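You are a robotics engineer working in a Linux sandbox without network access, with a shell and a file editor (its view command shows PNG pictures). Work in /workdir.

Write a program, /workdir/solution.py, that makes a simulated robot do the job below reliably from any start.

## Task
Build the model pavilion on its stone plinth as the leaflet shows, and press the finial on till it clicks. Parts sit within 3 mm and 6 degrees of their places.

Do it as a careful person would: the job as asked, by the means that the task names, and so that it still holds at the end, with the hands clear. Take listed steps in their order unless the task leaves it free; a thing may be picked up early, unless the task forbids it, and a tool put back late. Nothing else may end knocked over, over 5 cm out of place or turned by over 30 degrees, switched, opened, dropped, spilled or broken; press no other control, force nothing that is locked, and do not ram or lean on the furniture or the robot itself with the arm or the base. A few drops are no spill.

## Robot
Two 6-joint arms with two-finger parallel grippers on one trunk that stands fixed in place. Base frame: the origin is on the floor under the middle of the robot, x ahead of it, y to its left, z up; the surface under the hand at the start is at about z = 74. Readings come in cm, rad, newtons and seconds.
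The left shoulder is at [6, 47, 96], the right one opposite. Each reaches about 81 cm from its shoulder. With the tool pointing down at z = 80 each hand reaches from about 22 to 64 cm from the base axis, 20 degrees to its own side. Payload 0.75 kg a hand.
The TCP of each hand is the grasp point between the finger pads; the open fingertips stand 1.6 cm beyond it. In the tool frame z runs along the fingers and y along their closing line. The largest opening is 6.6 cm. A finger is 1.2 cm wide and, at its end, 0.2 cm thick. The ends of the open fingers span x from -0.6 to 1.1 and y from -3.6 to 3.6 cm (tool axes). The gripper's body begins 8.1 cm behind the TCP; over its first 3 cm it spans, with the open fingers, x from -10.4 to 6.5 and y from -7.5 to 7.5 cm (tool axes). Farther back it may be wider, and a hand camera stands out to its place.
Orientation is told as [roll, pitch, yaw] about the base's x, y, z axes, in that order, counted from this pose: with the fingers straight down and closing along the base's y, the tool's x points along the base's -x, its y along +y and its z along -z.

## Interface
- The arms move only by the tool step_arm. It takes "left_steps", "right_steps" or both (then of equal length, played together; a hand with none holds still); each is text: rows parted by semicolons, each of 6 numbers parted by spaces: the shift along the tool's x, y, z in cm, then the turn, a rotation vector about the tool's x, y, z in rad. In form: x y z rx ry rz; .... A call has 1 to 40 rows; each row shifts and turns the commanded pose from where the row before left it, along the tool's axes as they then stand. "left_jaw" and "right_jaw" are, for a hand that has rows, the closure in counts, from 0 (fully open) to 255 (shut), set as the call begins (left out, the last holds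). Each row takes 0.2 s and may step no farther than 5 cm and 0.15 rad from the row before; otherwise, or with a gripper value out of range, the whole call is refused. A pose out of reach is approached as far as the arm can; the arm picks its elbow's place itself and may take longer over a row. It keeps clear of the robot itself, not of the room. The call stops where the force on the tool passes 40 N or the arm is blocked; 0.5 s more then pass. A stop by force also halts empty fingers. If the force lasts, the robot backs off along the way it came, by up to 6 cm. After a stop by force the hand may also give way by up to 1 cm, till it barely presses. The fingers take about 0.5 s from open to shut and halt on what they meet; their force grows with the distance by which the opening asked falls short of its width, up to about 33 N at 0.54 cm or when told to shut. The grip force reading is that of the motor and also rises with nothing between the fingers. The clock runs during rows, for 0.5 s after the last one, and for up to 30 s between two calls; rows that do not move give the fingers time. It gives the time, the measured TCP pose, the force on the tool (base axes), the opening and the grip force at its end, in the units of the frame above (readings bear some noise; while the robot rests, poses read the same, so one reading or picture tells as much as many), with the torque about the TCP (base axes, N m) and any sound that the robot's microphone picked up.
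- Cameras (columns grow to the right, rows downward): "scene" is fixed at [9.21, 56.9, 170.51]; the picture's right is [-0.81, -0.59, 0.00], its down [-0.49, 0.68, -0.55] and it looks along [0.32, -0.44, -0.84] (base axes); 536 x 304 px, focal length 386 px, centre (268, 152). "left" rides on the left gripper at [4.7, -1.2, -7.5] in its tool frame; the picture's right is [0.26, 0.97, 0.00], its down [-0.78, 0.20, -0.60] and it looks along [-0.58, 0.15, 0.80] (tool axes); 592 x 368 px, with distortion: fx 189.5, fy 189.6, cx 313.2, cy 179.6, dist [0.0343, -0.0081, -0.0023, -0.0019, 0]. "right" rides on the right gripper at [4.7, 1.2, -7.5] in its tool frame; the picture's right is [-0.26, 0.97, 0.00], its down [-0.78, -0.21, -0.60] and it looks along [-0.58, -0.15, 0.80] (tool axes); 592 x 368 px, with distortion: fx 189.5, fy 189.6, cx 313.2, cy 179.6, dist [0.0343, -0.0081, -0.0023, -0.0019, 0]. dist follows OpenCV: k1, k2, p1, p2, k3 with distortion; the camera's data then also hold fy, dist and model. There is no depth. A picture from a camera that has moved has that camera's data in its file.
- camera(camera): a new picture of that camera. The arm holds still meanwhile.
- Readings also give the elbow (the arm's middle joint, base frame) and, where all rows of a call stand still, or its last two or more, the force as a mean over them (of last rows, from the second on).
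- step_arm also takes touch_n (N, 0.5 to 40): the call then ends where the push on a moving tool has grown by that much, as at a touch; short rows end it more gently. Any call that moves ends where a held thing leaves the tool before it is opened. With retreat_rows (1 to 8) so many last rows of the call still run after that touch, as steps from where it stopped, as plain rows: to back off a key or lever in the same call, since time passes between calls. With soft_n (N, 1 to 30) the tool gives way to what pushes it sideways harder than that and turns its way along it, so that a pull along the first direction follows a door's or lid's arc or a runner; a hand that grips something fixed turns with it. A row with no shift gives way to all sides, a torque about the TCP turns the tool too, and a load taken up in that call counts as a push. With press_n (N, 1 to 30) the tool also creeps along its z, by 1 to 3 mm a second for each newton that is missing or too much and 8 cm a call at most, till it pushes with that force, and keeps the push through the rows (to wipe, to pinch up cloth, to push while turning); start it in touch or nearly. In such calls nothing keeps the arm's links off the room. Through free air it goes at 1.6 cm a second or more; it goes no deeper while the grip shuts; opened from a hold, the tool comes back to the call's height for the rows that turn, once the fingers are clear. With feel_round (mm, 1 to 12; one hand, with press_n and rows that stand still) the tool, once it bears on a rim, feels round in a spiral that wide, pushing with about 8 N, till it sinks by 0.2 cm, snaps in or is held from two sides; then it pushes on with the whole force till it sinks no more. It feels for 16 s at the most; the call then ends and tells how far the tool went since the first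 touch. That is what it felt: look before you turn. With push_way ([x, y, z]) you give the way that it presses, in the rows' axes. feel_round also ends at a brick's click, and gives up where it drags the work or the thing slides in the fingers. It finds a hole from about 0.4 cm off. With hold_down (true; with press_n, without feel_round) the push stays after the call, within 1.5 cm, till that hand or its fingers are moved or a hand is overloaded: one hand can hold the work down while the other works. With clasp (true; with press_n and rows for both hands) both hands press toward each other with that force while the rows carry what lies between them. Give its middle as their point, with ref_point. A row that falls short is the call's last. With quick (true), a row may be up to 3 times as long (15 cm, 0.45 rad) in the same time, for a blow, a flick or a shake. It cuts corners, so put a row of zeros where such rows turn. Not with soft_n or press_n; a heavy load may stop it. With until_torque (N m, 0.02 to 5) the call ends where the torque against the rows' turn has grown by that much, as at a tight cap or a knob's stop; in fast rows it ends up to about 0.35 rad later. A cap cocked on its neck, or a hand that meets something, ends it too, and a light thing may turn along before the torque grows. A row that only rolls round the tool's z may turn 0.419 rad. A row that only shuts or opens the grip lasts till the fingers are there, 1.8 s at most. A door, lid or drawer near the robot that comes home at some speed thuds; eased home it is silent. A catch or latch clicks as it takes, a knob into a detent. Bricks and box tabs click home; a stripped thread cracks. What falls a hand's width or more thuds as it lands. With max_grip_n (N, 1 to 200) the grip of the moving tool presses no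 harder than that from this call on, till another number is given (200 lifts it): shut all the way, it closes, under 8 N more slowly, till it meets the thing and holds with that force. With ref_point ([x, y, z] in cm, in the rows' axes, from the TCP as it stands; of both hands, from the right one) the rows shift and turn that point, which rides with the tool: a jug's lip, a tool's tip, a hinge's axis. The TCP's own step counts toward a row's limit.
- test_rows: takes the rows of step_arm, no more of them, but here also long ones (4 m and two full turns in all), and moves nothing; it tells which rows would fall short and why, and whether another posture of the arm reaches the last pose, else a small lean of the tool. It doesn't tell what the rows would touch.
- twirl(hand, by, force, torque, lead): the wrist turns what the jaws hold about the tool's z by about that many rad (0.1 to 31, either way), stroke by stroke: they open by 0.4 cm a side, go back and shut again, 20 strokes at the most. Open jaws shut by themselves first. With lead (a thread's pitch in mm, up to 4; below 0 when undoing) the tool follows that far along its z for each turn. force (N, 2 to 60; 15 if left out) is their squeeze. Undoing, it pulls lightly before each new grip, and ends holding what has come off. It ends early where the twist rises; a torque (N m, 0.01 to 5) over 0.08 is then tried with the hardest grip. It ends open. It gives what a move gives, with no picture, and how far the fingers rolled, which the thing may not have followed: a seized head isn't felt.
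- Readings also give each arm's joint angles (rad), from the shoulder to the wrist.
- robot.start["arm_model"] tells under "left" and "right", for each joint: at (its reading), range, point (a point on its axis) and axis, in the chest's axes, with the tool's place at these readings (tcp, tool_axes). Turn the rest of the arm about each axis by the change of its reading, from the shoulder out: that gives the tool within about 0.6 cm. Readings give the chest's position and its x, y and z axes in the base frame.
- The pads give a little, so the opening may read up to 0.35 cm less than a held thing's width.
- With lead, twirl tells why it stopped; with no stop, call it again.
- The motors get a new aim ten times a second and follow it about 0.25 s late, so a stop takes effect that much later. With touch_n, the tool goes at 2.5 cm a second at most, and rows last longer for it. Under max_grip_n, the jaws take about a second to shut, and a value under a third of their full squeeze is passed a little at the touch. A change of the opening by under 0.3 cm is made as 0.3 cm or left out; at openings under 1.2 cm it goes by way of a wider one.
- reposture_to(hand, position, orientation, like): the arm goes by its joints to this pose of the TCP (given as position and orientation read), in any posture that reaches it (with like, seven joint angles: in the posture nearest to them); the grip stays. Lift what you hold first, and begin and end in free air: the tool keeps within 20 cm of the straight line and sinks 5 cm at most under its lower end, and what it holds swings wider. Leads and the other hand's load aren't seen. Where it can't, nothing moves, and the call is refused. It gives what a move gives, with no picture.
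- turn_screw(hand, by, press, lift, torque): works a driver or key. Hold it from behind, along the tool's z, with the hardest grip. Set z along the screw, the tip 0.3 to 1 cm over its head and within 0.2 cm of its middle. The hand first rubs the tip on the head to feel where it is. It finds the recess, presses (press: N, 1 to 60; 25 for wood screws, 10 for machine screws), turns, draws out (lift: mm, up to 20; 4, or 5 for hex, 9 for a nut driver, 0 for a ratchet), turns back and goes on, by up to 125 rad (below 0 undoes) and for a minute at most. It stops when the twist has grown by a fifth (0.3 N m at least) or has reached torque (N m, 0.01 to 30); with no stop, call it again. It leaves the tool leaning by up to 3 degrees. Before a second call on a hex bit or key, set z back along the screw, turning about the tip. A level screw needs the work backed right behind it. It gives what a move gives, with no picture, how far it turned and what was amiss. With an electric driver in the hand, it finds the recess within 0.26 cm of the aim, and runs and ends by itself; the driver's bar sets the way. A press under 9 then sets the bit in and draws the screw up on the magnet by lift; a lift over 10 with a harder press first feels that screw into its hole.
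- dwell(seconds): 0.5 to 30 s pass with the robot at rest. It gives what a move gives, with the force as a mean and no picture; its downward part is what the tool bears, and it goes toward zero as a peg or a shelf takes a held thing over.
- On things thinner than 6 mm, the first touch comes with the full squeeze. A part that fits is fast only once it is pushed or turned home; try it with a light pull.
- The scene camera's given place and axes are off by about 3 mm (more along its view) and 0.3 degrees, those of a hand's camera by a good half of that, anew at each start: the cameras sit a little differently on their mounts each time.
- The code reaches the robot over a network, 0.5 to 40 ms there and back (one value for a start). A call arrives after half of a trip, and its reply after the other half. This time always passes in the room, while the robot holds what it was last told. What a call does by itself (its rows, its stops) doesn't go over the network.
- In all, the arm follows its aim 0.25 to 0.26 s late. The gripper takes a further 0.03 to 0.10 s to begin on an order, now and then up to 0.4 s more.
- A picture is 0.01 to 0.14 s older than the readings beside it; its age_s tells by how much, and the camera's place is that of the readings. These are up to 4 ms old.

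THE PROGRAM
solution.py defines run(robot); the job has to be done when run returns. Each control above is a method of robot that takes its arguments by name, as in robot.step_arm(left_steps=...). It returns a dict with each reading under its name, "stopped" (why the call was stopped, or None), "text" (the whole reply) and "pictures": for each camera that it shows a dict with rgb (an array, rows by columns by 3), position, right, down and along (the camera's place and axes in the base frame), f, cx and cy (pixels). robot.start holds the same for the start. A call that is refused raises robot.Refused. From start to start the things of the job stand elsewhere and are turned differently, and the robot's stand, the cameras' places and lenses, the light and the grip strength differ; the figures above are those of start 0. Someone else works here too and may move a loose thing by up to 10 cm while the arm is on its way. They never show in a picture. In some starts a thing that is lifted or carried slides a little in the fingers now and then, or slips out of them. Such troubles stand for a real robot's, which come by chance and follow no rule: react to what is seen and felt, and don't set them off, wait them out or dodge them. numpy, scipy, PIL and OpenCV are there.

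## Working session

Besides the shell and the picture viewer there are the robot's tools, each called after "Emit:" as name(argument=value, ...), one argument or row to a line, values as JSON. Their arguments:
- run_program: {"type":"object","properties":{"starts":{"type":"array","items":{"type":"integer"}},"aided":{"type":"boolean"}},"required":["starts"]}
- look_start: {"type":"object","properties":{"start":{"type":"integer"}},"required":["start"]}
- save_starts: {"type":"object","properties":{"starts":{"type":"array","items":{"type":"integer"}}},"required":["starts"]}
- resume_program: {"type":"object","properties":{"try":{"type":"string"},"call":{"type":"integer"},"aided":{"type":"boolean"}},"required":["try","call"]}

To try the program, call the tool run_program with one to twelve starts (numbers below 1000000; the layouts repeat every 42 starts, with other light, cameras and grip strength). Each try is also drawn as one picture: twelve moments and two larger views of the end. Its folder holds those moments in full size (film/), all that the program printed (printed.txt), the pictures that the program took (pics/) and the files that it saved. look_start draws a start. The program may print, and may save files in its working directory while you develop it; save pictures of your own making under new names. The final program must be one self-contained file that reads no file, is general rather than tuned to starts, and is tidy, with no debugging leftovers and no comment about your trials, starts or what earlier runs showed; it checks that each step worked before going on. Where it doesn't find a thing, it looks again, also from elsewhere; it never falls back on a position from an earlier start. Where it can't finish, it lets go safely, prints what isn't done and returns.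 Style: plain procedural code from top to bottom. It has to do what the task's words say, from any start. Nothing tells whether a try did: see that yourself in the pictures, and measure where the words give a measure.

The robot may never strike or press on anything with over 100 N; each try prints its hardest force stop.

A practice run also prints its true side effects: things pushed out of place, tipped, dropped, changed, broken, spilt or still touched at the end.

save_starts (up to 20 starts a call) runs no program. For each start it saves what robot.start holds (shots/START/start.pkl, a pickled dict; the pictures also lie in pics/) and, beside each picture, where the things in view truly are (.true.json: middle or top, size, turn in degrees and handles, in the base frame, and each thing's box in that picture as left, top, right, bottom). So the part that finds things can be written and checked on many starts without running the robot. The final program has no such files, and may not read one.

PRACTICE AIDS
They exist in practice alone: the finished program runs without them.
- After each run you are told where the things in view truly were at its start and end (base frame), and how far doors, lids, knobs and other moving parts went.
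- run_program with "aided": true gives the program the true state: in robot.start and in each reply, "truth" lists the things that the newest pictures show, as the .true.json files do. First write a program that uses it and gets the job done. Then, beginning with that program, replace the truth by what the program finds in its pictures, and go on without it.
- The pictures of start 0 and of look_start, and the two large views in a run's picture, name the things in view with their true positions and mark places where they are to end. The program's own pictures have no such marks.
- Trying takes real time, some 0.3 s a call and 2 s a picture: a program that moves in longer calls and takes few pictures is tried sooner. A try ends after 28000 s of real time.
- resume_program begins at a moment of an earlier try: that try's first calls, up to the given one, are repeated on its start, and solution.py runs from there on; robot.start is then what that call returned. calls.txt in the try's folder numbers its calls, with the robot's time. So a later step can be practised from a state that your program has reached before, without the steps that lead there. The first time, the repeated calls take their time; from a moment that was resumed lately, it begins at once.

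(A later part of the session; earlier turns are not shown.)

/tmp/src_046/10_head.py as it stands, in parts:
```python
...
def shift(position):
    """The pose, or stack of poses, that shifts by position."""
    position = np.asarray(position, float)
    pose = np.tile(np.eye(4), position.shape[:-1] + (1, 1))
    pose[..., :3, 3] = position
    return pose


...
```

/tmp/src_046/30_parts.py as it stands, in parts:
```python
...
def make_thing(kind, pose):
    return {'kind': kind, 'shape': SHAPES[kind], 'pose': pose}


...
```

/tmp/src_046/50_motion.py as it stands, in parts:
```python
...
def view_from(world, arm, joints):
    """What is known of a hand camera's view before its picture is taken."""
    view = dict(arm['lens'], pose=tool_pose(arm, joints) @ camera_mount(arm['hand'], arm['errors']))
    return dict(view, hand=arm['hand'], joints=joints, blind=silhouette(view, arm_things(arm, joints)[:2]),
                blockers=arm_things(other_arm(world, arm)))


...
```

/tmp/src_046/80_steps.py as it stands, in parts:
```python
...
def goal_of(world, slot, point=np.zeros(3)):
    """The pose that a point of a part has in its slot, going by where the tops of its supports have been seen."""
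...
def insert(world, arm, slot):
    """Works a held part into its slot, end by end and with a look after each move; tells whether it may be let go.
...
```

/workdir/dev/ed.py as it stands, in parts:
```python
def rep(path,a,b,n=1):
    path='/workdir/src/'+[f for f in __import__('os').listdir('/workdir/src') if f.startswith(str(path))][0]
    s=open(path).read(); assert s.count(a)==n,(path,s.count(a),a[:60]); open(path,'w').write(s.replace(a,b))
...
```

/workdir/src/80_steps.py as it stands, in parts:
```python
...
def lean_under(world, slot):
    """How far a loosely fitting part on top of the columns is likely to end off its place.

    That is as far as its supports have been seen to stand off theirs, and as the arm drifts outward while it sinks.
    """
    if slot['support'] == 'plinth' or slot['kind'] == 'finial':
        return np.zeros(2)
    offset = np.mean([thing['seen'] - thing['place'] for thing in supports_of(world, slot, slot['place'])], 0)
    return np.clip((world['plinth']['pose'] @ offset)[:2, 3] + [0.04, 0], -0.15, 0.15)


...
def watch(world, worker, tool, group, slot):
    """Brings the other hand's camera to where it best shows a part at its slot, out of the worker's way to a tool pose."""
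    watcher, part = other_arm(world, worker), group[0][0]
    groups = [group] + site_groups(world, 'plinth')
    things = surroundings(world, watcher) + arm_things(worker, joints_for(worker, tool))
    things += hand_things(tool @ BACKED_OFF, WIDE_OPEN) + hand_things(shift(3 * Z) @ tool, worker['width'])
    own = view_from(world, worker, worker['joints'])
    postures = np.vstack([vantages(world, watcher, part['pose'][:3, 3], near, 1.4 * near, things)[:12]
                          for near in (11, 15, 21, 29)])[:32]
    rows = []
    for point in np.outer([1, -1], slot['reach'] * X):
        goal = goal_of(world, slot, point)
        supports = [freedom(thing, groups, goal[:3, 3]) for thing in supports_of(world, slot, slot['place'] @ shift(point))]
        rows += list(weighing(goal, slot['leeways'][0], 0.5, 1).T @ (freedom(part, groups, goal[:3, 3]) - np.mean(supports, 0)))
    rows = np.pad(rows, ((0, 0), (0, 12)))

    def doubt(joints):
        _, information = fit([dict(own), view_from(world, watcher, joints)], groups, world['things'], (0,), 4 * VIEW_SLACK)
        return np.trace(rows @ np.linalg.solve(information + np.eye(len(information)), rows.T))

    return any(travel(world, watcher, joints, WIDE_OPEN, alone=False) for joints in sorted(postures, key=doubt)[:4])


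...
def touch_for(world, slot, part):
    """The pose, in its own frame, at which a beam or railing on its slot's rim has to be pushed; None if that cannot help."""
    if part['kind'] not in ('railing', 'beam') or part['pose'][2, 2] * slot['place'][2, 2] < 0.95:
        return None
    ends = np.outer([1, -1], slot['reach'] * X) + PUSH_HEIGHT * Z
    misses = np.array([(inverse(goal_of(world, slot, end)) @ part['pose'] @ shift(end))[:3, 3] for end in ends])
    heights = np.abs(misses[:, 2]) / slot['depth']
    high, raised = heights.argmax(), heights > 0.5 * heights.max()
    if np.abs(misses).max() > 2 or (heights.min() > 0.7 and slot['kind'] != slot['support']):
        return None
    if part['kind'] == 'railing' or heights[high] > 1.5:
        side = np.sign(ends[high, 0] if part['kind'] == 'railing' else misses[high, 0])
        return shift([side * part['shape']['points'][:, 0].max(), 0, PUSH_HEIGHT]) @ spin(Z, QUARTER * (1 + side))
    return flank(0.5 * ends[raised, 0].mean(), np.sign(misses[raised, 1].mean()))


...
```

```bash
cd /workdir/src; cat 50_motion.py
```

```text
# ---------------------------------------------------------------- moving

LOWEST = np.array([-1.9, -1.5, 0.5, -2.85, 0.3, -2.9])
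HIGHEST = np.array([1.9, 1.19, 2.9, 2.85, 2.1, 2.9])
EASY_MARGIN = np.array([0.3, 0.3, 0.7, 1.0, 0.4, 0.5])
DRAWN_IN = np.array([0.0, -0.35, 1.75, 0.0, 1.45, 0.0])
USUAL_LAG = np.array([0.005, 0.012, 0.009, 0.0025, 0.0025, 0.006])
STIFFNESS = np.array([43, 265, 227, 78, 37, 10.4]) * 100  # N cm / rad
SCATTER = np.array([0.001, 0.0017, 0.0025, 0.001, 0.0015, 0.001])


class Slipped(Exception):
    """A part has left the fingers."""


def strain(joints, grace=0.0):
    """How near postures are to the joints' limits; infinite where they are beyond them by more than grace."""
    margin = np.minimum(joints - LOWEST, HIGHEST - joints) / EASY_MARGIN
    return np.where(margin.min(-1) < -grace, np.inf, (np.maximum(1 - margin, 0) ** 2).sum(-1))


def other_arm(world, arm):
    return world['arms'][OTHER[arm['hand']]]


def surroundings(world, arm):
    """All that an arm and what it holds may meet."""
    return [ROOM] + without(world['things'], arm['held']) + arm_things(other_arm(world, arm))


def hand_room(tools, opening, things, far=5.0):
    centres, radii = hand_balls(opening)
    return np.minimum((gaps(carry(tools, centres), things, far + radii) - radii).min(-1), far)


def arm_room(arm, joints, things, far=5.0):
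    """The least gap between things and an arm with its load, for a stack of postures."""
    tools = tool_pose(arm, joints)
    forearm = carry(elbow_pose(arm, joints), np.outer([10, 18, 25], Z))
    room = np.minimum(hand_room(tools, arm['width'], things, far), gaps(forearm, things, far + 4).min(-1) - 4)
    if arm['held']:
        room = np.minimum(room, gaps(carry(tools @ arm['grip'], arm['held']['shape']['probes']), things, far).min(-1))
    return room


def take_readings(world, reply):
    """Notes where the arms and the parts in their hands are, and whether such a part is heard to click."""
    for hand, arm in world['arms'].items():
        pose = shift(reply[hand + '_position'] - SHOULDER[hand])
        pose[:3, :3] = Rotation.from_euler('xyz', reply[hand + '_orientation']).as_matrix() * [-1, 1, -1]
        arm.update(joints=backward(pose), width=reply[hand + '_width'], angles=reply[hand + '_joint angles'],
                   force=length(reply[hand + '_ft_force']))
        if arm['held']:
            arm['held']['pose'] = tool_pose(arm) @ arm['grip']
            if re.search('heard.*(click|snap)', reply['text']):
                arm['held']['clicked'] = True


def lose(world, part):
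    """Notes that a part is not where it was thought to be."""
    world['things'] = without(world['things'], part)
    world['lost'] = without(world['lost'], part) + [part]
    if part.get('site') == 'rack':
        del part['site']
    for arm in world['arms'].values():
        if arm['held'] is part:
            arm['held'] = None
            raise Slipped


def play(world, arm, poses, still=0, opening=None):
    """Sends an arm's command through poses, told relative to its shoulder; tells whether all rows ran."""
    hand, poses = arm['hand'], list(poses) or [arm['command']]
    poses += poses[-1:] * still
    jaw = {} if opening is None else {hand + '_jaw': int(np.clip(255 * (1 - opening / WIDE_OPEN), 0, 255))}
    for first in range(0, len(poses), 40):
        rows, before = [], dict(arm)
        for pose in poses[first:first + 40]:
            step = difference(inverse(arm['command']) @ pose, np.eye(4))
            step /= max(1, length(step[:3]) / 4.9, length(step[3:]) / 0.148)
            row = np.r_[step[:3].round(2), step[3:].round(3)]
            arm['command'] = arm['command'] @ nudged(np.eye(4), row)
            rows.append(' '.join(f'{value:.3f}' for value in row))
        reply = world['robot'].step_arm(**{hand + '_steps': '; '.join(rows)}, **jaw)
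        take_readings(world, reply)
        halted = reply['stopped'] or 'approached as far as' in reply['text']
        if halted:
            arm['command'], arm['sag'] = forward(arm['joints']), usual_sag(arm['joints'])
        for holder in world['arms'].values():
            if holder['held'] and holder['width'] < 0.15:
                lose(world, holder['held'])
        if halted:
            return False
        learn_friction(arm, before)
    return True


def learn_friction(arm, before):
    """Learns from a move how far the command must lead each joint: by sag, and by lag either way to move it."""
    step = difference(arm['command'], before['command'])
    upset = 4 * (length(step[3:]) > 0.004) + 0.5 * length(step[:3]) + 10 * length(step[3:])
    doubt = arm['doubt'] + SCATTER[:, None, None] ** 2 * np.diag([upset, 0.02 * upset])
    lead, moved = backward(arm['command']) - arm['joints'] - arm['sag'], arm['joints'] - before['joints']
    sure = np.delete(np.not_equal(arm['angles'], before['angles']), 2) & (np.abs(moved) > 0.7 * SCATTER)
    way = np.where(sure, np.sign(moved), np.sign(lead) * (np.abs(lead) > arm['lag']))
    rows = np.c_[np.abs(way), way]
    spread = np.einsum('jab,jb->ja', doubt, rows)
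    gain = spread / ((spread * rows).sum(1) + SCATTER ** 2)[:, None]
    surprise = lead + way * (SCATTER * ~sure - arm['lag'])
    arm.update(sag=arm['sag'] + gain[:, 0] * surprise, doubt=doubt - gain[:, :, None] * spread[:, None],
               lag=np.clip(arm['lag'] + gain[:, 1] * surprise, 0.5 * USUAL_LAG, 1.8 * USUAL_LAG))


def friction_of(arm):
    """What has been learnt of an arm's joints, to be put back after moves that would teach it wrongly."""
    return {name: arm[name] for name in ('sag', 'lag', 'doubt')}


def usual_sag(joints):
    """How far the command has to lead the joints to bear the arm's weight."""
    return np.array([0, -0.009 * (np.sin(joints[1] + ELBOW_OFFSET) + np.sin(joints[1] + joints[2])), -0.005, 0, 0, 0])


def anchor(world, arm):
    """Tells the robot the commanded pose outright, since rows only add to it."""
    pose = shift(SHOULDER[arm['hand']]) @ arm['command']
    orientation = Rotation.from_matrix(pose[:3, :3] * [-1, 1, -1]).as_euler('xyz')
    try:
        take_readings(world, world['robot'].reposture_to(hand=arm['hand'], position=pose[:3, 3].tolist(),
                                                         orientation=orientation.tolist(), like=arm['angles']))
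    except world['robot'].Refused:
        pass


def path_through(postures, pace=1.0):
    """Postures along straight lines between these, spaced so that each makes one row, and closer at both ends."""
    fine = np.vstack([np.linspace(a, b, 30) for a, b in zip(postures, postures[1:])])
    tools = forward(fine)
    turns = Rotation.from_matrix(tools[:, :3, :3])
    effort = np.max([length(np.diff(tools[:, :3, 3], axis=0)) / 4, (turns[1:] * turns[:-1].inv()).magnitude() / 0.135,
                     np.abs(np.diff(fine, axis=0)).max(1) / 0.16], 0)
    done = np.r_[0, np.cumsum(effort + 1e-9)]
    count = int(done[-1] / pace) + 4
    paces = np.minimum(np.minimum(np.arange(count), np.arange(count)[::-1]) + 1, 3)
    marks = done[-1] * np.cumsum(paces) / paces.sum()
    return np.stack([np.interp(marks, done, joint) for joint in fine.T], 1)


def retreats(arm, joints):
    """Postures ever farther out of the way: first higher up, then drawn in."""
    raised = joints_for(arm, shift(np.outer([4, 9, 15], Z)) @ tool_pose(arm, joints))
    drawn = joints + np.outer([0.12, 0.25, 0.4, 0.65, 1], (DRAWN_IN - joints) * [0, 1, 1, 0, 0, 0])
    easy = (strain(raised) < strain(joints) + 1) & (np.abs(raised - joints).max(1) < 1)
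    return np.vstack([joints, np.where(easy[:, None], raised, drawn[:3]), drawn[3:]])


def route(world, arm, goal):
    """Postures on a way to goal that goes as far out of the way as needed; None if no way has room enough.

    Where none of the plain ways has all the room that is wanted, the best one is bent at random to gain more.
    """
    things, ends = surroundings(world, arm), np.array([arm['joints'], goal])
    end_room, end_places = arm_room(arm, ends, things, 3), tool_pose(arm, ends)[:, :3, 3]

    def lack(postures):
        path = path_through(postures, 0.5)
        away = length(tool_pose(arm, path)[:, None, :3, 3] - end_places)
        wanted = np.minimum(2.9, (end_room - 0.3 + 0.15 * away).min(1))
        return np.linalg.norm(np.maximum(wanted - arm_room(arm, path, things, 3), 0) / np.maximum(wanted, 1), 6)

    leaving, arriving, best, least = retreats(arm, ends[0]), retreats(arm, goal), None, np.inf
    plain = sorted(itertools.product(range(len(leaving)), repeat=2), key=length)
    for count in range(len(plain) + 250):
        if count < len(plain):
            way = np.r_[np.linspace(ends[0], leaving[plain[count][0]], 3), np.linspace(arriving[plain[count][1]], goal, 3)]
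        else:
            way, k = best.copy(), 1 + count % 4
            way[k] = np.clip(way[k] + world['random'].normal(0, 0.07 * np.repeat([1, 3], 3)), LOWEST, HIGHEST)
        if (lacking := lack(way)) < least - 0.005:
            best, least = way, lacking
        if least < 0.001 * (count + 1):
            break
    return best if least < 0.7 else None


def travel(world, arm, goal, opening=None, alone=True):
    """Moves an arm by its joints to a posture; if it is to be alone, the other arm first makes way unless it holds a part."""
    if alone and not other_arm(world, arm)['held']:
        park(world, other_arm(world, arm))
    postures = route(world, arm, goal)
    if postures is None:
        return False
    anchor(world, arm)
    arm['drift'] = np.eye(4)
    lag = np.clip((goal - path_through(postures)[-3]) / 0.01, -1, 1) * arm['lag']
    commands = [backward(arm['command'])] + [joints + usual_sag(joints) + lag for joints in postures[1:]]
    friction = friction_of(arm)
    if not play(world, arm, forward(path_through(commands)), 2, opening):
        return False
    arm.update(friction, sag=usual_sag(goal) + 0.7 * (goal - arm['joints']))
    return True


def glide(world, arm, goal, tolerance=0.5, opening=None):
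    """Moves a tool along a straight line to a pose, and corrects it unless it is held up; tells whether it got there."""
    friction = friction_of(arm)
    for _ in range(6):
        here = tool_pose(arm)
        step = difference(goal, here)
        count = int(max(length(step[:3]) / 0.6, length(step[3:]) / 0.05)) + 1
        path = joints_for(arm, np.array([nudged(here, step * (k + 1) / count) for k in range(count)]))
        lead = arm['sag'] + np.clip((path[-1] - arm['joints']) / 0.002, -1, 1) * arm['lag']
        if not play(world, arm, forward(path + lead), 1, opening):
            return False
        miss = length(difference(goal, tool_pose(arm)) * [1, 1, 1, 5, 5, 5])
        if miss < tolerance:
            break
        if arm['force'] > 24 or length((forward(arm['joints'] + arm['sag']) - forward(arm['joints']))[:3, 3]) > 3.5:
            ease_off(world, arm, friction)
            break
    return miss < tolerance + 0.2


def joint_effects(arm, frame):
    """For each joint: the step that a frame riding on the tool makes as it turns."""
    here, *moved = tool_pose(arm, arm['joints'] + 1e-4 * np.eye(7, 6, -1)) @ frame
    return np.array([difference(pose, here) for pose in moved]) / 1e-4


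def poise(world, arm, frame, step, weights):
    """Moves a frame by a small step with the wrist alone, and leaves the other joints slack, ready to go down."""
    effects = joint_effects(arm, frame)[3:] @ weights
    turns = np.r_[0, 0, 0, np.linalg.solve(effects @ effects.T + 4 * np.eye(3), effects @ (step @ weights))]
    ways = np.clip(turns / 0.003, -1, 1) + [0, 0.6, 0.2, 0, 0, 0]
    return play(world, arm, [forward(arm['joints'] + turns + arm['sag'] + ways * arm['lag'])])


def creep(world, arm, frame, step, weights):
    """Moves a frame by a small step, as nearly as a mere shift of the command can.

    A turn of the command scatters far more than a shift. So the shift is chosen whose outcome,
    with each joint's friction and scatter, comes nearest to the step by these weights.
    """
    draws = world['random'].normal(size=(10, 1, 6)) * 1.3 * SCATTER
    best, effects = arm['command'], joint_effects(arm, frame)
    for reach in 0.5, 0.2, 0.07:
        commands = shift(world['random'].uniform(-reach, reach, (600, 3))) @ best
        leads = backward(commands) - arm['joints'] - arm['sag'] + np.r_[draws, -draws]
        misses = ((leads - np.clip(leads, -arm['lag'], arm['lag'])) @ effects - step) @ weights
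        best = commands[(length(misses.mean(0)) ** 2 + 0.2 * misses[..., :2].var(0).sum(1)).argmin()]
    return play(world, arm, [best])


def ease_off(world, arm, friction, rows=1):
    """Takes the load off an arm that may have touched something, and puts back what was known of its friction."""
    arm.update(friction)
    slack = arm['joints'] + arm['sag']
    play(world, arm, forward(np.linspace(backward(arm['command']), slack, rows + 1)[1:]))


def shove(world, arm, frame, shifts, forces):
    """Moves a frame riding on the tool through these shifts from where it is, bearing on with these forces."""
    friction, effects = friction_of(arm), joint_effects(arm, frame)
    turns = shifts @ inverse(effects)[:3]
    leads = turns + np.clip(turns / 0.002, -1, 1) * arm['lag'] + forces @ effects[:, :3].T / STIFFNESS
    play(world, arm, forward(arm['joints'] + arm['sag'] + leads), 1)
    ease_off(world, arm, friction)


def bear_on(world, arm, frame, way, distance):
    """Forces a frame riding on the tool one way, ever harder, till it has gone that far, strays or a held part clicks."""
    friction, start = friction_of(arm), tool_pose(arm) @ frame
    force, gone, trim = 4, 0.0, np.zeros(6)
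    while force < 38 and gone < distance and 'clicked' not in (arm['held'] or ()):
        astray, effects = difference(shift(gone * way) @ start, tool_pose(arm) @ frame), joint_effects(arm, frame)
        turns = astray @ inverse(effects)
        trim += 0.5 * turns
        lead = friction['sag'] + turns + trim + force * effects[:, :3] @ way / STIFFNESS
        if length(astray[:3]) > 0.8 or not play(world, arm, [forward(arm['joints'] + lead)], 1):
            break
        before, gone = gone, (tool_pose(arm) @ frame - start)[:3, 3] @ way
        note('  press', force, gone, astray * [10, 10, 10, 1000, 1000, 1000])
        force += 3 * (gone - before < 0.25)
    ease_off(world, arm, friction, 5)


def park(world, arm):
    if np.abs(arm['joints'] - DRAWN_IN).max() > 0.1:
        travel(world, arm, DRAWN_IN, alone=False)


def view_from(world, arm, joints):
    """What is known of a hand camera's view before its picture is taken."""
    view = dict(arm['lens'], pose=tool_pose(arm, joints) @ camera_mount(arm['hand'], arm['errors']))
    return dict(view, hand=arm['hand'], joints=joints, blind=silhouette(view, arm_things(arm, joints)[:2]),
                blockers=arm_things(other_arm(world, arm)))


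def look(world, arm):
    picture = world['robot'].camera(camera=arm['hand'])['pictures'][arm['hand']]
    return view_from(world, arm, arm['joints']) | colours_in(picture)


def vantages(world, arm, target, near, far, things):
    """Postures, clear of things, from which a hand's camera sees target at a distance between near and far."""
    draw = world['random'].uniform([-2, 0, -2.2, -0.5, -0.6, near], [2, 1.6, 2.2, 0.5, -0.35, far], (1200, 6))
    heading, tilt, twist, across, down, distance = draw.T
    toward = target - SHOULDER[arm['hand']]
    tools = spin(Z, np.arctan2(toward[1], toward[0]) + heading) @ spin(Y, np.pi - tilt) @ spin(Z, twist)
    rays = unit(np.c_[across, down, np.ones(len(draw))]) * distance[:, None]
    tools[:, :3, 3] = target - carry(tools @ CAMERA_MOUNT[arm['hand']], rays[:, None])[:, 0]
    joints = joints_for(arm, tools[(tools @ CAMERA_MOUNT[arm['hand']])[:, 2, 3] - target[2] > 0.35 * distance])
    joints = joints[strain(joints) < 1.2]
    return joints[arm_room(arm, joints, things, 3) > 2.5]
```

```bash
cd /workdir/dev; cat > /tmp/e.py <<'EOF'
from ed import *
rep(80, """    own = view_from(world, worker, worker['joints'])
""", """    things += [make_thing(part['kind'], shift(height * Z) @ goal_of(world, slot)) for height in (0, 2)]
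    own = view_from(world, worker, worker['joints'])
""")
rep(80, "if slot['support'] == 'plinth' or slot['kind'] == 'finial':", "if slot['support'] in ('plinth', slot['kind']) or slot['kind'] == 'finial':")
rep(80, """    if part['kind'] == 'railing' or heights[high] > 1.5:
""", """    sideways = misses[raised, 1].mean()
    if part['kind'] == 'railing' or heights[high] > 1.5 or (abs(sideways) < 0.12 and part.get('nudges', 0) % 2):
""")
rep(80, "np.sign(misses[raised, 1].mean()))", "np.sign(sideways))")
EOF
python3 -c "import sys; sys.path.insert(0,'.'); exec(open('/tmp/e.py').read())"; diff -r /tmp/src_046 ../src; cat ../src/75_handling.py; cat build.sh; cat x1.py | head -80
```

```text
diff -r /tmp/src_046/80_steps.py ../src/80_steps.py
56c56
<     if slot['support'] == 'plinth' or slot['kind'] == 'finial':
---
>     if slot['support'] in ('plinth', slot['kind']) or slot['kind'] == 'finial':
128a129
>     things += [make_thing(part['kind'], shift(height * Z) @ goal_of(world, slot)) for height in (0, 2)]
311c312,313
<     if part['kind'] == 'railing' or heights[high] > 1.5:
---
>     sideways = misses[raised, 1].mean()
>     if part['kind'] == 'railing' or heights[high] > 1.5 or (abs(sideways) < 0.12 and part.get('nudges', 0) % 2):
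314c316
<     return flank(0.5 * ends[raised, 0].mean(), np.sign(misses[raised, 1].mean()))
---
>     return flank(0.5 * ends[raised, 0].mean(), np.sign(sideways))
# ---------------------------------------------------------------- measuring from close by

IN_HAND = np.diag([0.4, 0.15, 0.4, 0.035, 0.1, 0.035])
BY_KNOB = np.diag([0.4, 0.15, 0.4, 0.13, 0.13, 0.13])
LYING = np.diag([0.5, 0.5, 0.04, 0.015, 0.015, 0.075])
SEATED = np.diag([0.05, 0.05, 0.02, 0.006, 0.006, 0.01])
LET_GO = np.diag([0.27, 0.27, 0.2, 0.045, 0.045, 0.06])
SWAYING = np.diag([0.15, 0.15, 0.02, 0, 0, 0.015])
NEAR_SPANS = (14, 10, 7, 4, 3, 2, 2)


def on_site(world, site):
    """The plinth or the rack, and then the parts that sit on it."""
    return sorted((thing for thing in world['things'] if thing.get('site') == site), key=lambda thing: thing['place'][2, 3])


def site_groups(world, site):
    """Takes all parts of a site to sit as they were last seen to, and tells in what groups they may be off."""
    base, *parts = on_site(world, site)
    for part in parts:
        part['pose'] = base['pose'] @ part.get('seen', part['place'])
    aloft = [part for part in parts if part['place'][2, 3] > 10]
    return [([base] + parts, 0.25 * ON_TABLE)] + [(aloft, SWAYING)] * bool(aloft) + [([part], SEATED) for part in parts]


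def in_hand(arm):
    """A held part as a group: it may slide and turn between the pads."""
    tool, part = tool_pose(arm), arm['held']
    slack = np.kron(np.eye(2), tool[:3, :3]) @ (BY_KNOB if part['kind'] == 'finial' else IN_HAND)
    return [part], slack_at(slack, part['pose'][:3, 3] - carry(tool, PAD[None])[0])


def measure(world, arms, groups, view_slack):
    """Fits things to new views, and the arms' poses with them.

    The first group is sought both far from and near to where it is expected, and what still agrees badly
    from random starts. Tells how well that group agrees with all views, and the others with each view.
    """
    for arm in arms:
        arm['drift'] = np.eye(4)
        if arm['held']:
            arm['held']['pose'] = tool_pose(arm) @ arm['grip']
    views, scene = [look(world, arm) for arm in arms], world['things']
    part, *others = members_of(groups)
    movers, sought = views + [part] + others, np.r_[0, -len(views):0]
    first = [mover['pose'] for mover in movers]
    start, trials = np.zeros((len(groups) + len(views), 6)), []
    for count in range(14):
        steps, _ = fit(views, groups, scene, NEAR_SPANS[3 * (count % 2):], view_slack, start.ravel())
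        good, total = np.transpose([tally([view], others, scene) for view in views])
        shares = np.r_[agreement(views, part, scene), (good + 5) / (total + 5)]
        merit = shares.sum() - 0.08 * length(steps[sought]).sum() - 0.05 * (count > 1)
        note('   trial', count, shares, length(steps[sought]), merit) if count > 1 else 0
        trials.append((merit, shares, steps, [mover['pose'] for mover in movers]))
        _, shares, steps, poses = max(trials, key=lambda trial: trial[0])
        done = count == 13 or (count > 0 and shares.min() > 0.7 - 0.035 * count)
        for mover, pose in zip(movers, poses if done else first):
            mover['pose'] = pose
        if done:
            break
        start, doubted = steps.copy(), sought[shares < 0.65] if count else [0]
        start[doubted] = world['random'].normal(0, 0.5 * np.sqrt(count), (len(doubted), 6))
    for arm, view, pose in zip(arms, views, first):
        arm['drift'] = view['pose'] @ inverse(pose)
        if arm['held']:
            arm['grip'] = inverse(tool_pose(arm)) @ arm['held']['pose']
    return shares


def still_there(world, arm, groups):
    """Measures the first thing of these groups; where it does not show it is lost, unless a search has just confirmed it.

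    More is asked of a thing that seems to have moved, and of a beam, half of which agrees when it is off along itself.
    """
    thing = members_of(groups)[0]
    expected, confirmed = thing['pose'], thing.pop('confirmed', False)
    share = measure(world, [arm], groups, 2 * VIEW_SLACK)[0]
    moved = length((thing['pose'] - expected)[:3, 3])
    if share >= (0.6 if thing['kind'] == 'beam' else 0.35) + 0.2 * ramp(moved, 0.25, 0.75):
        return True
    thing['pose'], arm['drift'] = expected, np.eye(4)
    if not confirmed:
        lose(world, thing)
    return confirmed


def grip_unchanged(world, arm):
    """Measures how a part lies in the hand; tells whether that is much as it was thought to."""
    before = arm['grip']
    if measure(world, [arm], [in_hand(arm)], 0 * VIEW_SLACK)[0] < 0.5:
        arm['grip'], arm['held']['pose'] = before, tool_pose(arm) @ before
    note('  grip', difference(arm['grip'], before) * [10, 10, 10, 1000, 1000, 1000])
    return length(difference(inverse(arm['grip']), inverse(before)) * [1, 1, 1, 4, 4, 4]) < 1


# ---------------------------------------------------------------- handling

def come_up(world, arm, tool, opening=None):
    """Brings a tool that is backed off from a pose up to it, ever more exactly; tells whether it got there."""
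    return (glide(world, arm, tool @ shift(-4 * Z), 0.6, opening) and glide(world, arm, tool @ shift(-2 * Z), 0.3)
            and glide(world, arm, tool, 0.17))


def close_on(world, arm, part, grasp):
    """Comes up to a part and grips it; backs off if the fingers are blocked or do not find it as wide as it should be."""
    width, opening = width_in(part['kind'], grasp), opening_for(part['kind'], grasp)
    if come_up(world, arm, part['pose'] @ grasp, opening):
        play(world, arm, [], 5, 0)
        if abs(arm['width'] + PAD_GIVE - width) < (0.11 if part['kind'] == 'beam' else 0.38):
            arm.update(held=part, grip=inverse(tool_pose(arm)) @ part['pose'], tried=np.zeros(3))
            arm['grip'][1, 3] = inverse(grasp)[1, 3]
            return True
    let_go(world, arm, opening)
    return False


def back_off(world, arm, tool):
    glide(world, arm, shift(0.2 * Z) @ tool @ shift(-2 * Z), 1)
    glide(world, arm, shift(0.3 * Z) @ tool @ BACKED_OFF, 1)


def let_go(world, arm, opening):
    """Opens the fingers this wide, or wider where there is room, and backs off."""
    tool, spare = tool_pose(arm), np.array([0, 0.7, 1.4])
    room = hand_room(tool, np.minimum(opening + spare, WIDE_OPEN), surroundings(world, arm), 0.6)
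    arm['held'] = None
    play(world, arm, [], 3, opening + spare[(room + 0.05 * spare).argmax()])
    back_off(world, arm, tool)


def reach_for(world, arm, part, grasp):
    """Brings a hand near its grasp and measures the part from there; tells whether it lies much as it was thought to."""
    expected = part['pose']
    if not travel(world, arm, joints_for(arm, expected @ grasp @ BACKED_OFF), WIDE_OPEN):
        return False
    if not still_there(world, arm, [([part], SEATED)] + site_groups(world, 'rack') if 'site' in part else [([part], LYING)]):
        return False
    return length(difference(part['pose'] @ grasp, expected @ grasp) * [1, 1, 1, 8, 8, 8]) < 2


def pick_up(world, plan):
    """Looks at a part from close by, grips it and lifts it."""
    arm, part, grasp = plan['arm'], plan['part'], plan['grasp']
    if not reach_for(world, arm, part, grasp):
        return False
    if not close_on(world, arm, part, grasp):
        if 'site' not in part:
            lose(world, part)
        return False
    part.pop('site', None)
    tool = tool_pose(arm)
    return glide(world, arm, shift(0.6 * Z) @ tool, 1) and glide(world, arm, shift(3 * Z) @ tool, 1)


def hand_over(world, giver, costs):
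    """Passes a part to the other hand in the air; costs are those of the grasps that hand may take."""
    taker, part = other_arm(world, giver), giver['held']
    kind, things = part['kind'], [ROOM] + without(world['things'], part)
    order = costs.ravel().argsort()[:12]
    grasps = (symmetries(kind)[:, None] @ grasps_of(kind)).reshape(-1, 4, 4)[order]
    places = world['random'].uniform([world['front'] + 6, -15, 86], [48, 15, 102], (8000, 3))
    poses = shift(places) @ random_turns(len(places), world['random'])
    ease = hold_costs(giver, kind, poses, inverse(giver['grip']), things)
    ease += 0.03 * (poses[:, 2, 3] - 90) + 0.05 * np.maximum(world['front'] + 14 - poses[:, 0, 3], 0)
    poses, ease = poses[ease.argsort()[:400]], np.sort(ease)[:400]
    totals = (ease[:, None] + hold_costs(taker, kind, poses[:, None], grasps, things) + costs.ravel()[order]
              + ramp(-arm_room(giver, joints_for(giver, poses @ inverse(giver['grip'])), things), -5, -2)[:, None])
    where, which = np.unravel_index(totals.argmin(), totals.shape)
    if np.isinf(totals.min()) or not travel(world, giver, joints_for(giver, poses[where] @ inverse(giver['grip']))):
        return False
    if not (grip_unchanged(world, giver)
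            and travel(world, taker, joints_for(taker, part['pose'] @ grasps[which] @ BACKED_OFF), WIDE_OPEN)):
        return False
    if measure(world, [giver, taker], [in_hand(giver)], [0 * VIEW_SLACK, 3 * VIEW_SLACK])[0] < 0.42:
        return False
    if not close_on(world, taker, part, grasps[which]):
        return False
    let_go(world, giver, giver['width'] + 1.7)
    return True


def put_down(world, arm, pose):
    """Sets a held part on the table."""
    part = arm['held']
    if not (travel(world, arm, joints_for(arm, shift(3 * Z) @ pose @ inverse(arm['grip']))) and grip_unchanged(world, arm)):
        return False
    for height in 0.7, -0.1:
        glide(world, arm, shift(height * Z) @ pose @ inverse(arm['grip']), 0.3)
    let_go(world, arm, arm['width'] + 1.7)
    part['pose'] = pose
    return True


def set_aside(world, arm):
    """Lays a held part on a free part of the table, however it can rest there, to be looked at afresh."""
    part = arm['held']
    kind, things = part['kind'], [ROOM] + without(world['things'], part)
    turns = spin(X, QUARTER * np.arange(4)) if kind == 'beam' else RESTING[kind]
    stops = (stops_for(world, kind, turns, things)[:, None] @ symmetries(kind)).reshape(-1, 4, 4)
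    for rise in shift(np.outer([0, 0, 0.5, 1, 2, 3, 5, 8], Z)):
        costs = hold_costs(arm, kind, rise @ stops, inverse(arm['grip']), things, GRACE)
        costs += world['random'].uniform(0, 0.5, len(stops))
        if np.isfinite(costs.min()) and put_down(world, arm, rise @ stops[costs.argmin()]):
            lose(world, part)
            break


#!/bin/bash
# build.sh [extra files]: development build; build.sh final: clean build
cd /workdir
if [ "$1" = final ]; then cat src/[0-9]*.py | sed -e :a -e '/^\n*$/{$d;N;ba' -e '}' > solution.py; else cat src/[0-9]*.py dev/tail.py "$@" > solution.py; fi
python3 -c "exec(open('solution.py').read())" && wc -l solution.py
for _n in 'bear_on shove lay_in approach check pull_plinth effort look_over reopen survey travel glide measure close_on let_go watch lower line_up insert seek find_in plan_for rake lose set_aside'.split(): _trace(_n)
for _n in 'fill pick_up hand_over put_down seat nudge'.split(): _trace(_n,True)
```

```bash
cd /workdir/dev; cat lab.py | head -60; grep -n "ROOM" ../src/30_parts.py; sed -n '/^ROOM/,+12p' ../src/30_parts.py; cat ../src/70_grasps.py; cat pk.py
```

```text
import os; os.environ["OPENBLAS_NUM_THREADS"]=os.environ["OMP_NUM_THREADS"]="1"
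import sys,glob,pickle,time,os
sys.path.insert(0,'/workdir/dev')
from mont import *
for f in sorted(glob.glob('/workdir/src/[0-9]*.py')): exec(compile(open(f).read(),f,'exec'))
np.set_printoptions(linewidth=200,suppress=True,precision=3)
def read_joints(r,h):
    T=shift(np.array(r[h+'_position'])-SHOULDER[h]); T[:3,:3]=Rotation.from_euler('xyz',r[h+'_orientation']).as_matrix()@np.diag([-1.,1,-1])
    return backward(T)
X14=pickle.load(open('/workdir/dev/X14.pkl','rb'))
def oldview(r):
    h=r['cam']; p=pic(r); arm={'hand':h,'errors':X14[h],'joints':read_joints(r['read'],h),'lens':lens(p),'drift':np.eye(4)}
    v=make_view(p,tool_pose(arm)@camera_mount(h,X14[h]),finger_mask(arm,r['read'][h+'_width'])); v['rgb']=p['rgb']; v['arm']=arm; v['blockers']=[]
    return v
def overlay(v,things,scene=None,size=(440,330),match=True,zoom=None,at=None):
    scene=scene or things
    rgb=(255*(v['light']/65535)**(1/2.2)).astype(np.uint8)
    P,ok=project(v,carry(things[0]['pose'],things[0]['shape']['points']) if at is None else at)
    P=np.clip(P,0,v['size']); lo,hi=P.min(0)-8,P.max(0)+8; c=(lo+hi)/2; k=zoom or min(7,(np.array(size)/(hi-lo)).min())
    o=np.array(size)/2-k*c
    im=cv2.warpAffine(rgb,np.c_[k*np.eye(2),o],size,flags=cv2.INTER_CUBIC)
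    for t in things:
        e=outline(v,t,scene); off,s=match_edges(v,e,3)
        for p,b,r,d,g in zip(e['pixels'],e['border'],e['rim'],off,s):
            col=((0,255,255) if b or r else (60,60,255)) if g and abs(d)<1 else ((255,0,255) if b or r else (160,160,160))
            cv2.circle(im,tuple((16*(k*p+o)).astype(int)),16,col,-1,cv2.LINE_AA,4)
    return im
def ray(v,uv):
    K=np.array([[v['focal'][0],0,v['centre'][0]],[0,v['focal'][1],v['centre'][1]],[0,0,1]])
    n=cv2.undistortPoints(np.array(uv,float).reshape(-1,1,2),K,v['distortion']).ravel()
    return unit(v['pose'][:3,:3]@np.r_[n,1])
def tri(obs):
    A=0;b=0
    for v,uv in obs:
        d=ray(v,uv); M=np.eye(3)-np.outer(d,d); A=A+M; b=b+M@v['pose'][:3,3]
    return np.linalg.solve(A,b)
def fit_shape(views,build,par,poses,extra=(),slack=(.3,.3,.02,.002,.002,.05),its=6,sd=0.3,vs=(.04,.04,.04,.002,.002,.002)):
    """joint fit of shape parameters, poses and views"""
    names=list(par); x=np.array([par[n] for n in names],float); x0=x.copy()
    things=[{'shape':build(**par),'pose':p} for p in poses]; scene=things+list(extra)
    fit(views,[([t],np.diag(slack)) for t in things],scene,(10,6,4),vs)
    n=len(x); N=n+6*len(things)+6*len(views); tot=np.zeros(N)
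    from scipy.spatial import cKDTree
    for it in range(its):
        span=[6,4,3,3,2,2,2,2,2,2][it]; sh=build(**dict(zip(names,x)))
        for t in things: t['shape']=sh
        D=[]
        key=lambda E:np.c_[E[:,:3],E[:,6:9]+E[:,9:12]]
        for k in range(n):
            E2=build(**dict(zip(names,x+1e-3*np.eye(n)[k])))['edges']; d,i=cKDTree(key(E2)).query(key(sh['edges']))
            D.append(np.where((d<0.02)[:,None],(E2[i,:3]-sh['edges'][:,:3])/1e-3,0))
        D=np.array(D); Js=[];ms=[]
        for vi,v in enumerate(views):
            for ti,t in enumerate(things):
                e=outline(v,t,scene); off,s=match_edges(v,e,span); P=e['points'][s]
                pull=np.stack([((project(v,P+0.001*a)[0]-e['pixels'][s])*e['normals'][s]).sum(1)/0.001 for a in np.eye(3)],1)
                J=np.zeros((len(P),N)); J[:,:n]=np.einsum('kij,ij->ik',D[:,e['index'][s]]@t['pose'][:3,:3].T,pull)*sd
                J[:,n+6*ti:n+6*ti+6]=np.c_[pull,np.cross(P-t['pose'][:3,3],pull)]*slack
                o=n+6*len(things)+6*vi; J[:,o:o+6]=-np.c_[pull,np.cross(P-v['pose'][:3,3],pull)]*vs
                Js.append(J);ms.append(off[s])
122:ROOM = make_thing('room', np.eye(4))
ROOM = make_thing('room', np.eye(4))
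PALM_BALLS = np.array([[x, y, -8.9, 2.6] for x in (-1, 1) for y in (-5.8, -2.9, 0, 2.9, 5.8)]
                      + [[x, y, z, radius] for x, z, radius in ((-8.4, -11, 3.3), (4.9, -8.8, 2.1)) for y in (-1, 1)]
                      + [[0, 0, z, 4.6] for z in (-13, -16.5, -20)] + [[-5, 0, -12, 2.2]])


def hand_balls(opening):
    """Centres, in the tool frame, and radii of balls that cover a hand, more amply toward the wrist."""
    balls = []
    for z in (1.48, 1.0, 0.3, -0.6, -1.6, -2.8, -4.2, -5.6):
        back, front, inner, outer = (np.interp(-z, -FINGER_SECTIONS[:, 0], span) for span in FINGER_SECTIONS.T[1:])
        radius = (outer - inner) / 2
        balls += [[x, side * (inner + outer) / 2, z, radius + inner, side / 2]
# ---------------------------------------------------------------- choosing grasps

PAD = np.array([0.33, 0, 0.9])
PAD_GIVE = 0.09
FINGERTIP = shift([0.36, 0, 1.6])
BACKED_OFF = shift(-6 * Z)
PINCHES = {  # the width between the fingers, how many turns about z leave the part as it was, and where to pinch
    'table': (3.8, 24, shift([3.45 * Z])),
    'railing': (0.6, 2, np.r_[shift([[x, 0, 3.6] for x in (-3.3, 0, 3.3)]),
                              [shift([x, -0.55 * side, 2.1]) @ spin(X, side * QUARTER)
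                               for x in (-2.5, 2.5) for side in (1, -1)]]),
    'column': (1.6, 24, shift(np.outer([2, 5.5, 7.5, 9.3], Z))),
    'beam': (1.6, 2, np.array([roll @ shift([x, 0, 1]) for roll in LOOK_ALIKES['beam'] for x in (-7, -3.7, 0, 3.7, 7)])),
    'large roof': (5.1, 4, shift([4.95 * Z])),
    'lantern': (4.2, 4, shift([3 * Z])),
    'small roof': (2.35, 4, spin(Z, np.radians(np.arange(0, 90, 15))) @ shift(4.15 * Z)),
    'finial': (1.33, 24, shift([2.55 * Z, 0.85 * Z])),
}
HANDOVER_COST, STOP_COST, GRACE_COST = 1.5, 2.0, 8.0
GRACE = 0.1


def symmetries(kind):
    count = PINCHES[kind][1]
    return spin(Z, np.arange(count) * 2 * np.pi / count)


def width_in(kind, grasps):
    """How wide a part is between the fingers in these grasps."""
    if kind == 'finial':
        return np.where(carry(grasps, PAD[None])[..., 0, 2] < 1.7, 2.29, PINCHES[kind][0])
    return np.where(np.abs(grasps[..., 2, 1]) > 0.7, SHAPES[kind]['points'][:, 2].max(), PINCHES[kind][0])


def opening_for(kind, grasps):
    return np.minimum(width_in(kind, grasps) + 1.6, WIDE_OPEN)


@functools.cache
def grasps_of(kind):
    """Tool poses, in a part's frame, in which only the finger pads meet the part."""
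    most = 150 if kind in ('table', 'lantern', 'finial') else 105
    tilts = spin(Y, np.pi - np.radians(np.arange(-most, most + 1, 15 if kind in ('beam', 'column') else 7.5)))
    grasps = (PINCHES[kind][2][:, None] @ tilts @ shift(-PAD)).reshape(-1, 4, 4)
    return grasps[hand_room(grasps, width_in(kind, grasps) + 0.3, [make_thing(kind, UPRIGHT)]) > 0.1]


@functools.cache
def pokes():
    """Tool poses in which the shut fingertips, coming along x, are the first to touch a face at the origin."""
    turns = random_turns(8000, np.random.default_rng(0))
    turns = turns[turns[:, 0, 2] > 0.45]
    return turns @ shift(-np.clip(turns[:, 0, :3] / 0.3, -1, 1) * [0.5, 0.2, 0]) @ inverse(FINGERTIP)


def tool_costs(arm, tools, openings, things, grace=0.0):
    """How awkward it is to bring a tool to these poses and back; infinite where an arm cannot.

    With grace, the margins that are kept in planning may be used up.
    """
    costs = strain(joints_for(arm, tools), grace)
    room = np.where(np.isfinite(costs), 1.0, -1.0)
    openings = np.broadcast_to(openings, room.shape)
    for stage in tools, tools @ BACKED_OFF, tools @ shift(-3 * Z), shift(3 * Z) @ tools:
        able = room > -3 * grace
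        joints, empty = joints_for(arm, stage[able]), dict(arm, width=openings[able], held=None)
        room[able] = np.minimum(room[able], np.where(strain(joints, grace) < np.inf, arm_room(empty, joints, things, 1), -1))
    costs = costs + 0.4 * (1 - room) + 2 * np.maximum(-room, 0) + 0.3 * np.maximum(tools[..., 2, 0], 0)
    return np.where(room > -3 * grace, costs, np.inf)


def hold_costs(arm, kind, poses, grasps, things, grace=0.0):
    """How awkward it is to take or leave a part in these poses with these grasps."""
    return tool_costs(arm, poses @ grasps, opening_for(kind, grasps), things, grace)


def pick_costs(world, arm, part, grasps):
    """The cost of taking a part from where it lies with each of these grasps; it is high where only grace allows it."""
    things = [ROOM] + without(world['things'], part)
    strict, lenient = (hold_costs(arm, part['kind'], part['pose'], grasps, things, grace) for grace in (0, GRACE))
    return np.minimum(strict, lenient + GRACE_COST)


def wobble(grasps):
    """How readily a part turns in these grasps when it is pushed from below."""
    pads = carry(grasps, PAD[None])[..., 0, :]
    return (length(pads[..., :2]) / 3.2) ** 2 + 0.05 * pads[..., 2]


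def place_costs(arm, kind, goal, grasps, things, grace=0.0):
    """The cost of putting a part at its goal, for each of its symmetries and each grasp.

    It is less where the part stays clear of the hand's camera, and its foot within that camera's picture.
    """
    cameras = grasps @ CAMERA_MOUNT[arm['hand']]
    camera_gap = gaps(cameras[:, :3, 3], [make_thing(kind, UPRIGHT)])
    foot_row = project(dict(arm['lens'], pose=np.eye(4)), inverse(cameras)[:, :3, 3])[0][:, 1]
    return (3 * hold_costs(arm, kind, goal @ symmetries(kind)[:, None], grasps, things, grace)
            + wobble(grasps) + 0.2 * (6 - camera_gap) + 1.3 * ramp(-foot_row, -30, 60))


def meeting_costs(kind, grasp):
    """For each symmetry and grasp of a part: how near a second hand comes to the one that holds it."""
    own, radii = hand_balls(opening_for(kind, grasp))
    theirs = carry(symmetries(kind)[:, None] @ grasps_of(kind), hand_balls(opening_for(kind, grasps_of(kind)))[0])
    room = np.array([(cdist(each.reshape(-1, 3), carry(grasp, own)) - radii).min(1) for each in theirs])
    room = (room.reshape(theirs.shape[:-1]) - radii).min(-1)
    cost = HANDOVER_COST * (1 if kind in ('railing', 'column', 'beam') else 3)
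    return np.where(room > 0.6, cost + 0.5 * ramp(-room, -2.5, -0.6), np.inf)


@functools.cache
def handover_costs(kind):
    return np.array([meeting_costs(kind, grasp).min(0) for grasp in grasps_of(kind)])


def stops_for(world, kind, turns, things):
    """Poses on free parts of the table in which a part, resting in these ways, can be put down."""
    spots = np.array([[x, y, TABLE_Z + 1] for x in range(22, 62, 2) for y in range(-50, 51, 2)], float)
    stops = []
    for rest in rests(kind, turns):
        reach = length(carry(rest, SHAPES[kind]['points'])[:, :2]).max()
        room = np.minimum(gaps(spots, without(things, ROOM), 25), gaps(spots + 8 * Z, [ROOM], 25) + reach / 2) - reach
        room = np.minimum(room, spots[:, 0] - world['front'] - reach / 2 - 3)
        cramped = 100 * (room < 1) + 3 * np.maximum(5 - room, 0)
        chosen = [spots[(length(spots[:, :2] - wish) + cramped).argmin()] for wish in ([33, 0], [46, 28], [46, -28])]
        count = PINCHES[kind][1] if abs(rest[2, 2]) > 0.9 else 1
        yaws = spin(Z, np.arange(0, 2 * np.pi / count - 0.01, np.pi / 6))
        stops += [shift(spot * [1, 1, 0]) @ yaw @ rest for spot in chosen for yaw in yaws]
    return np.array(stops)


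def plan_for(world, parts, goal, whim):
    """The cheapest way to get one of these parts to its goal; whim is a random cost that varies the choice.

    'onward' tells for each hand and grasp what the rest of the way costs, and 'stops' with 'stop costs'
    the same for poses on the table. Handovers and stops are only weighed where they may pay.
    """
    parts = [part for part in parts if part['kind'] == 'beam' and part['pose'][2, 2] * goal[2, 2] > 0.5] or parts
    kind, arms = parts[0]['kind'], world['arms']
    grasps = grasps_of(kind)
    variants = symmetries(kind)[:, None] @ grasps
    things = [ROOM] + without(world['things'], *parts[:len(parts) == 1])
    onward = {hand: place_costs(arms[hand], kind, goal, grasps, things).min(0) for hand in HANDS}
    picks = [(part, hand, pick_costs(world, arms[hand], part, variants) + world['random'].uniform(0, whim, variants.shape[:2]))
             for part in parts for hand in HANDS]
    plan = {'onward': onward, 'stops': np.zeros((0, 4, 4)), 'stop costs': np.zeros(0)}
    for bound in HANDOVER_COST + min(costs.min() for costs in onward.values()) + 0.3, 2 * STOP_COST, GRACE_COST:
        part, hand, costs = min(((part, hand, costs + onward[hand]) for part, hand, costs in picks),
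                                key=lambda pick: pick[2].min())
        plan.update(part=part, arm=arms[hand], grasp=variants.reshape(-1, 4, 4)[costs.argmin()], cost=costs.min())
        if plan['cost'] < bound:
            return plan
        if bound == 2 * STOP_COST:
            turns = [shift(-goal[:3, 3]) @ goal]
            turns += [turn for turn in RESTING[kind][1:] if turn[2, 2] > part['pose'][2, 2] - 0.4]
            plan['stops'] = stops_for(world, kind, turns, things)
            holds = {hand: np.array([hold_costs(arms[hand], kind, stop, variants, things).min(0) for stop in plan['stops']])
                     for hand in HANDS}
        for hand in HANDS * 2:
            if len(plan['stops']):
                plan['stop costs'] = (STOP_COST * (3 if kind in ('railing', 'column') else 1)
                                      + np.min([holds[each] + onward[each] for each in HANDS], (0, 2)))
                onward[hand] = np.minimum(onward[hand], (holds[hand] + plan['stop costs'][:, None]).min(0))
            onward[hand] = np.minimum(onward[hand], (handover_costs(kind) + onward[OTHER[hand]]).min(1))
    return plan


exec(open('lab.py').read())
LAY=pickle.load(open('/workdir/dev/layouts.pkl','rb'))
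for st in sorted(LAY):
    W=layout(st); out=[]
    for p in W['things']:
        if p['kind'] in PINCHES and p['kind'] not in('railing','column'):
            var=symmetries(p['kind'])[:,None]@grasps_of(p['kind'])
            V=dict(W,things=[t for t in W['things'] if t['kind'] in('leaflet','plinth','rack')])
            c=min(pick_costs(V,a,p,var).min() for a in W['arms'].values())
            if c>3: out.append('%s%s %.1f'%(p['kind'],p['pose'][:2,3].round(),c))
    if out: print(st,*out)
print(len(LAY))
```

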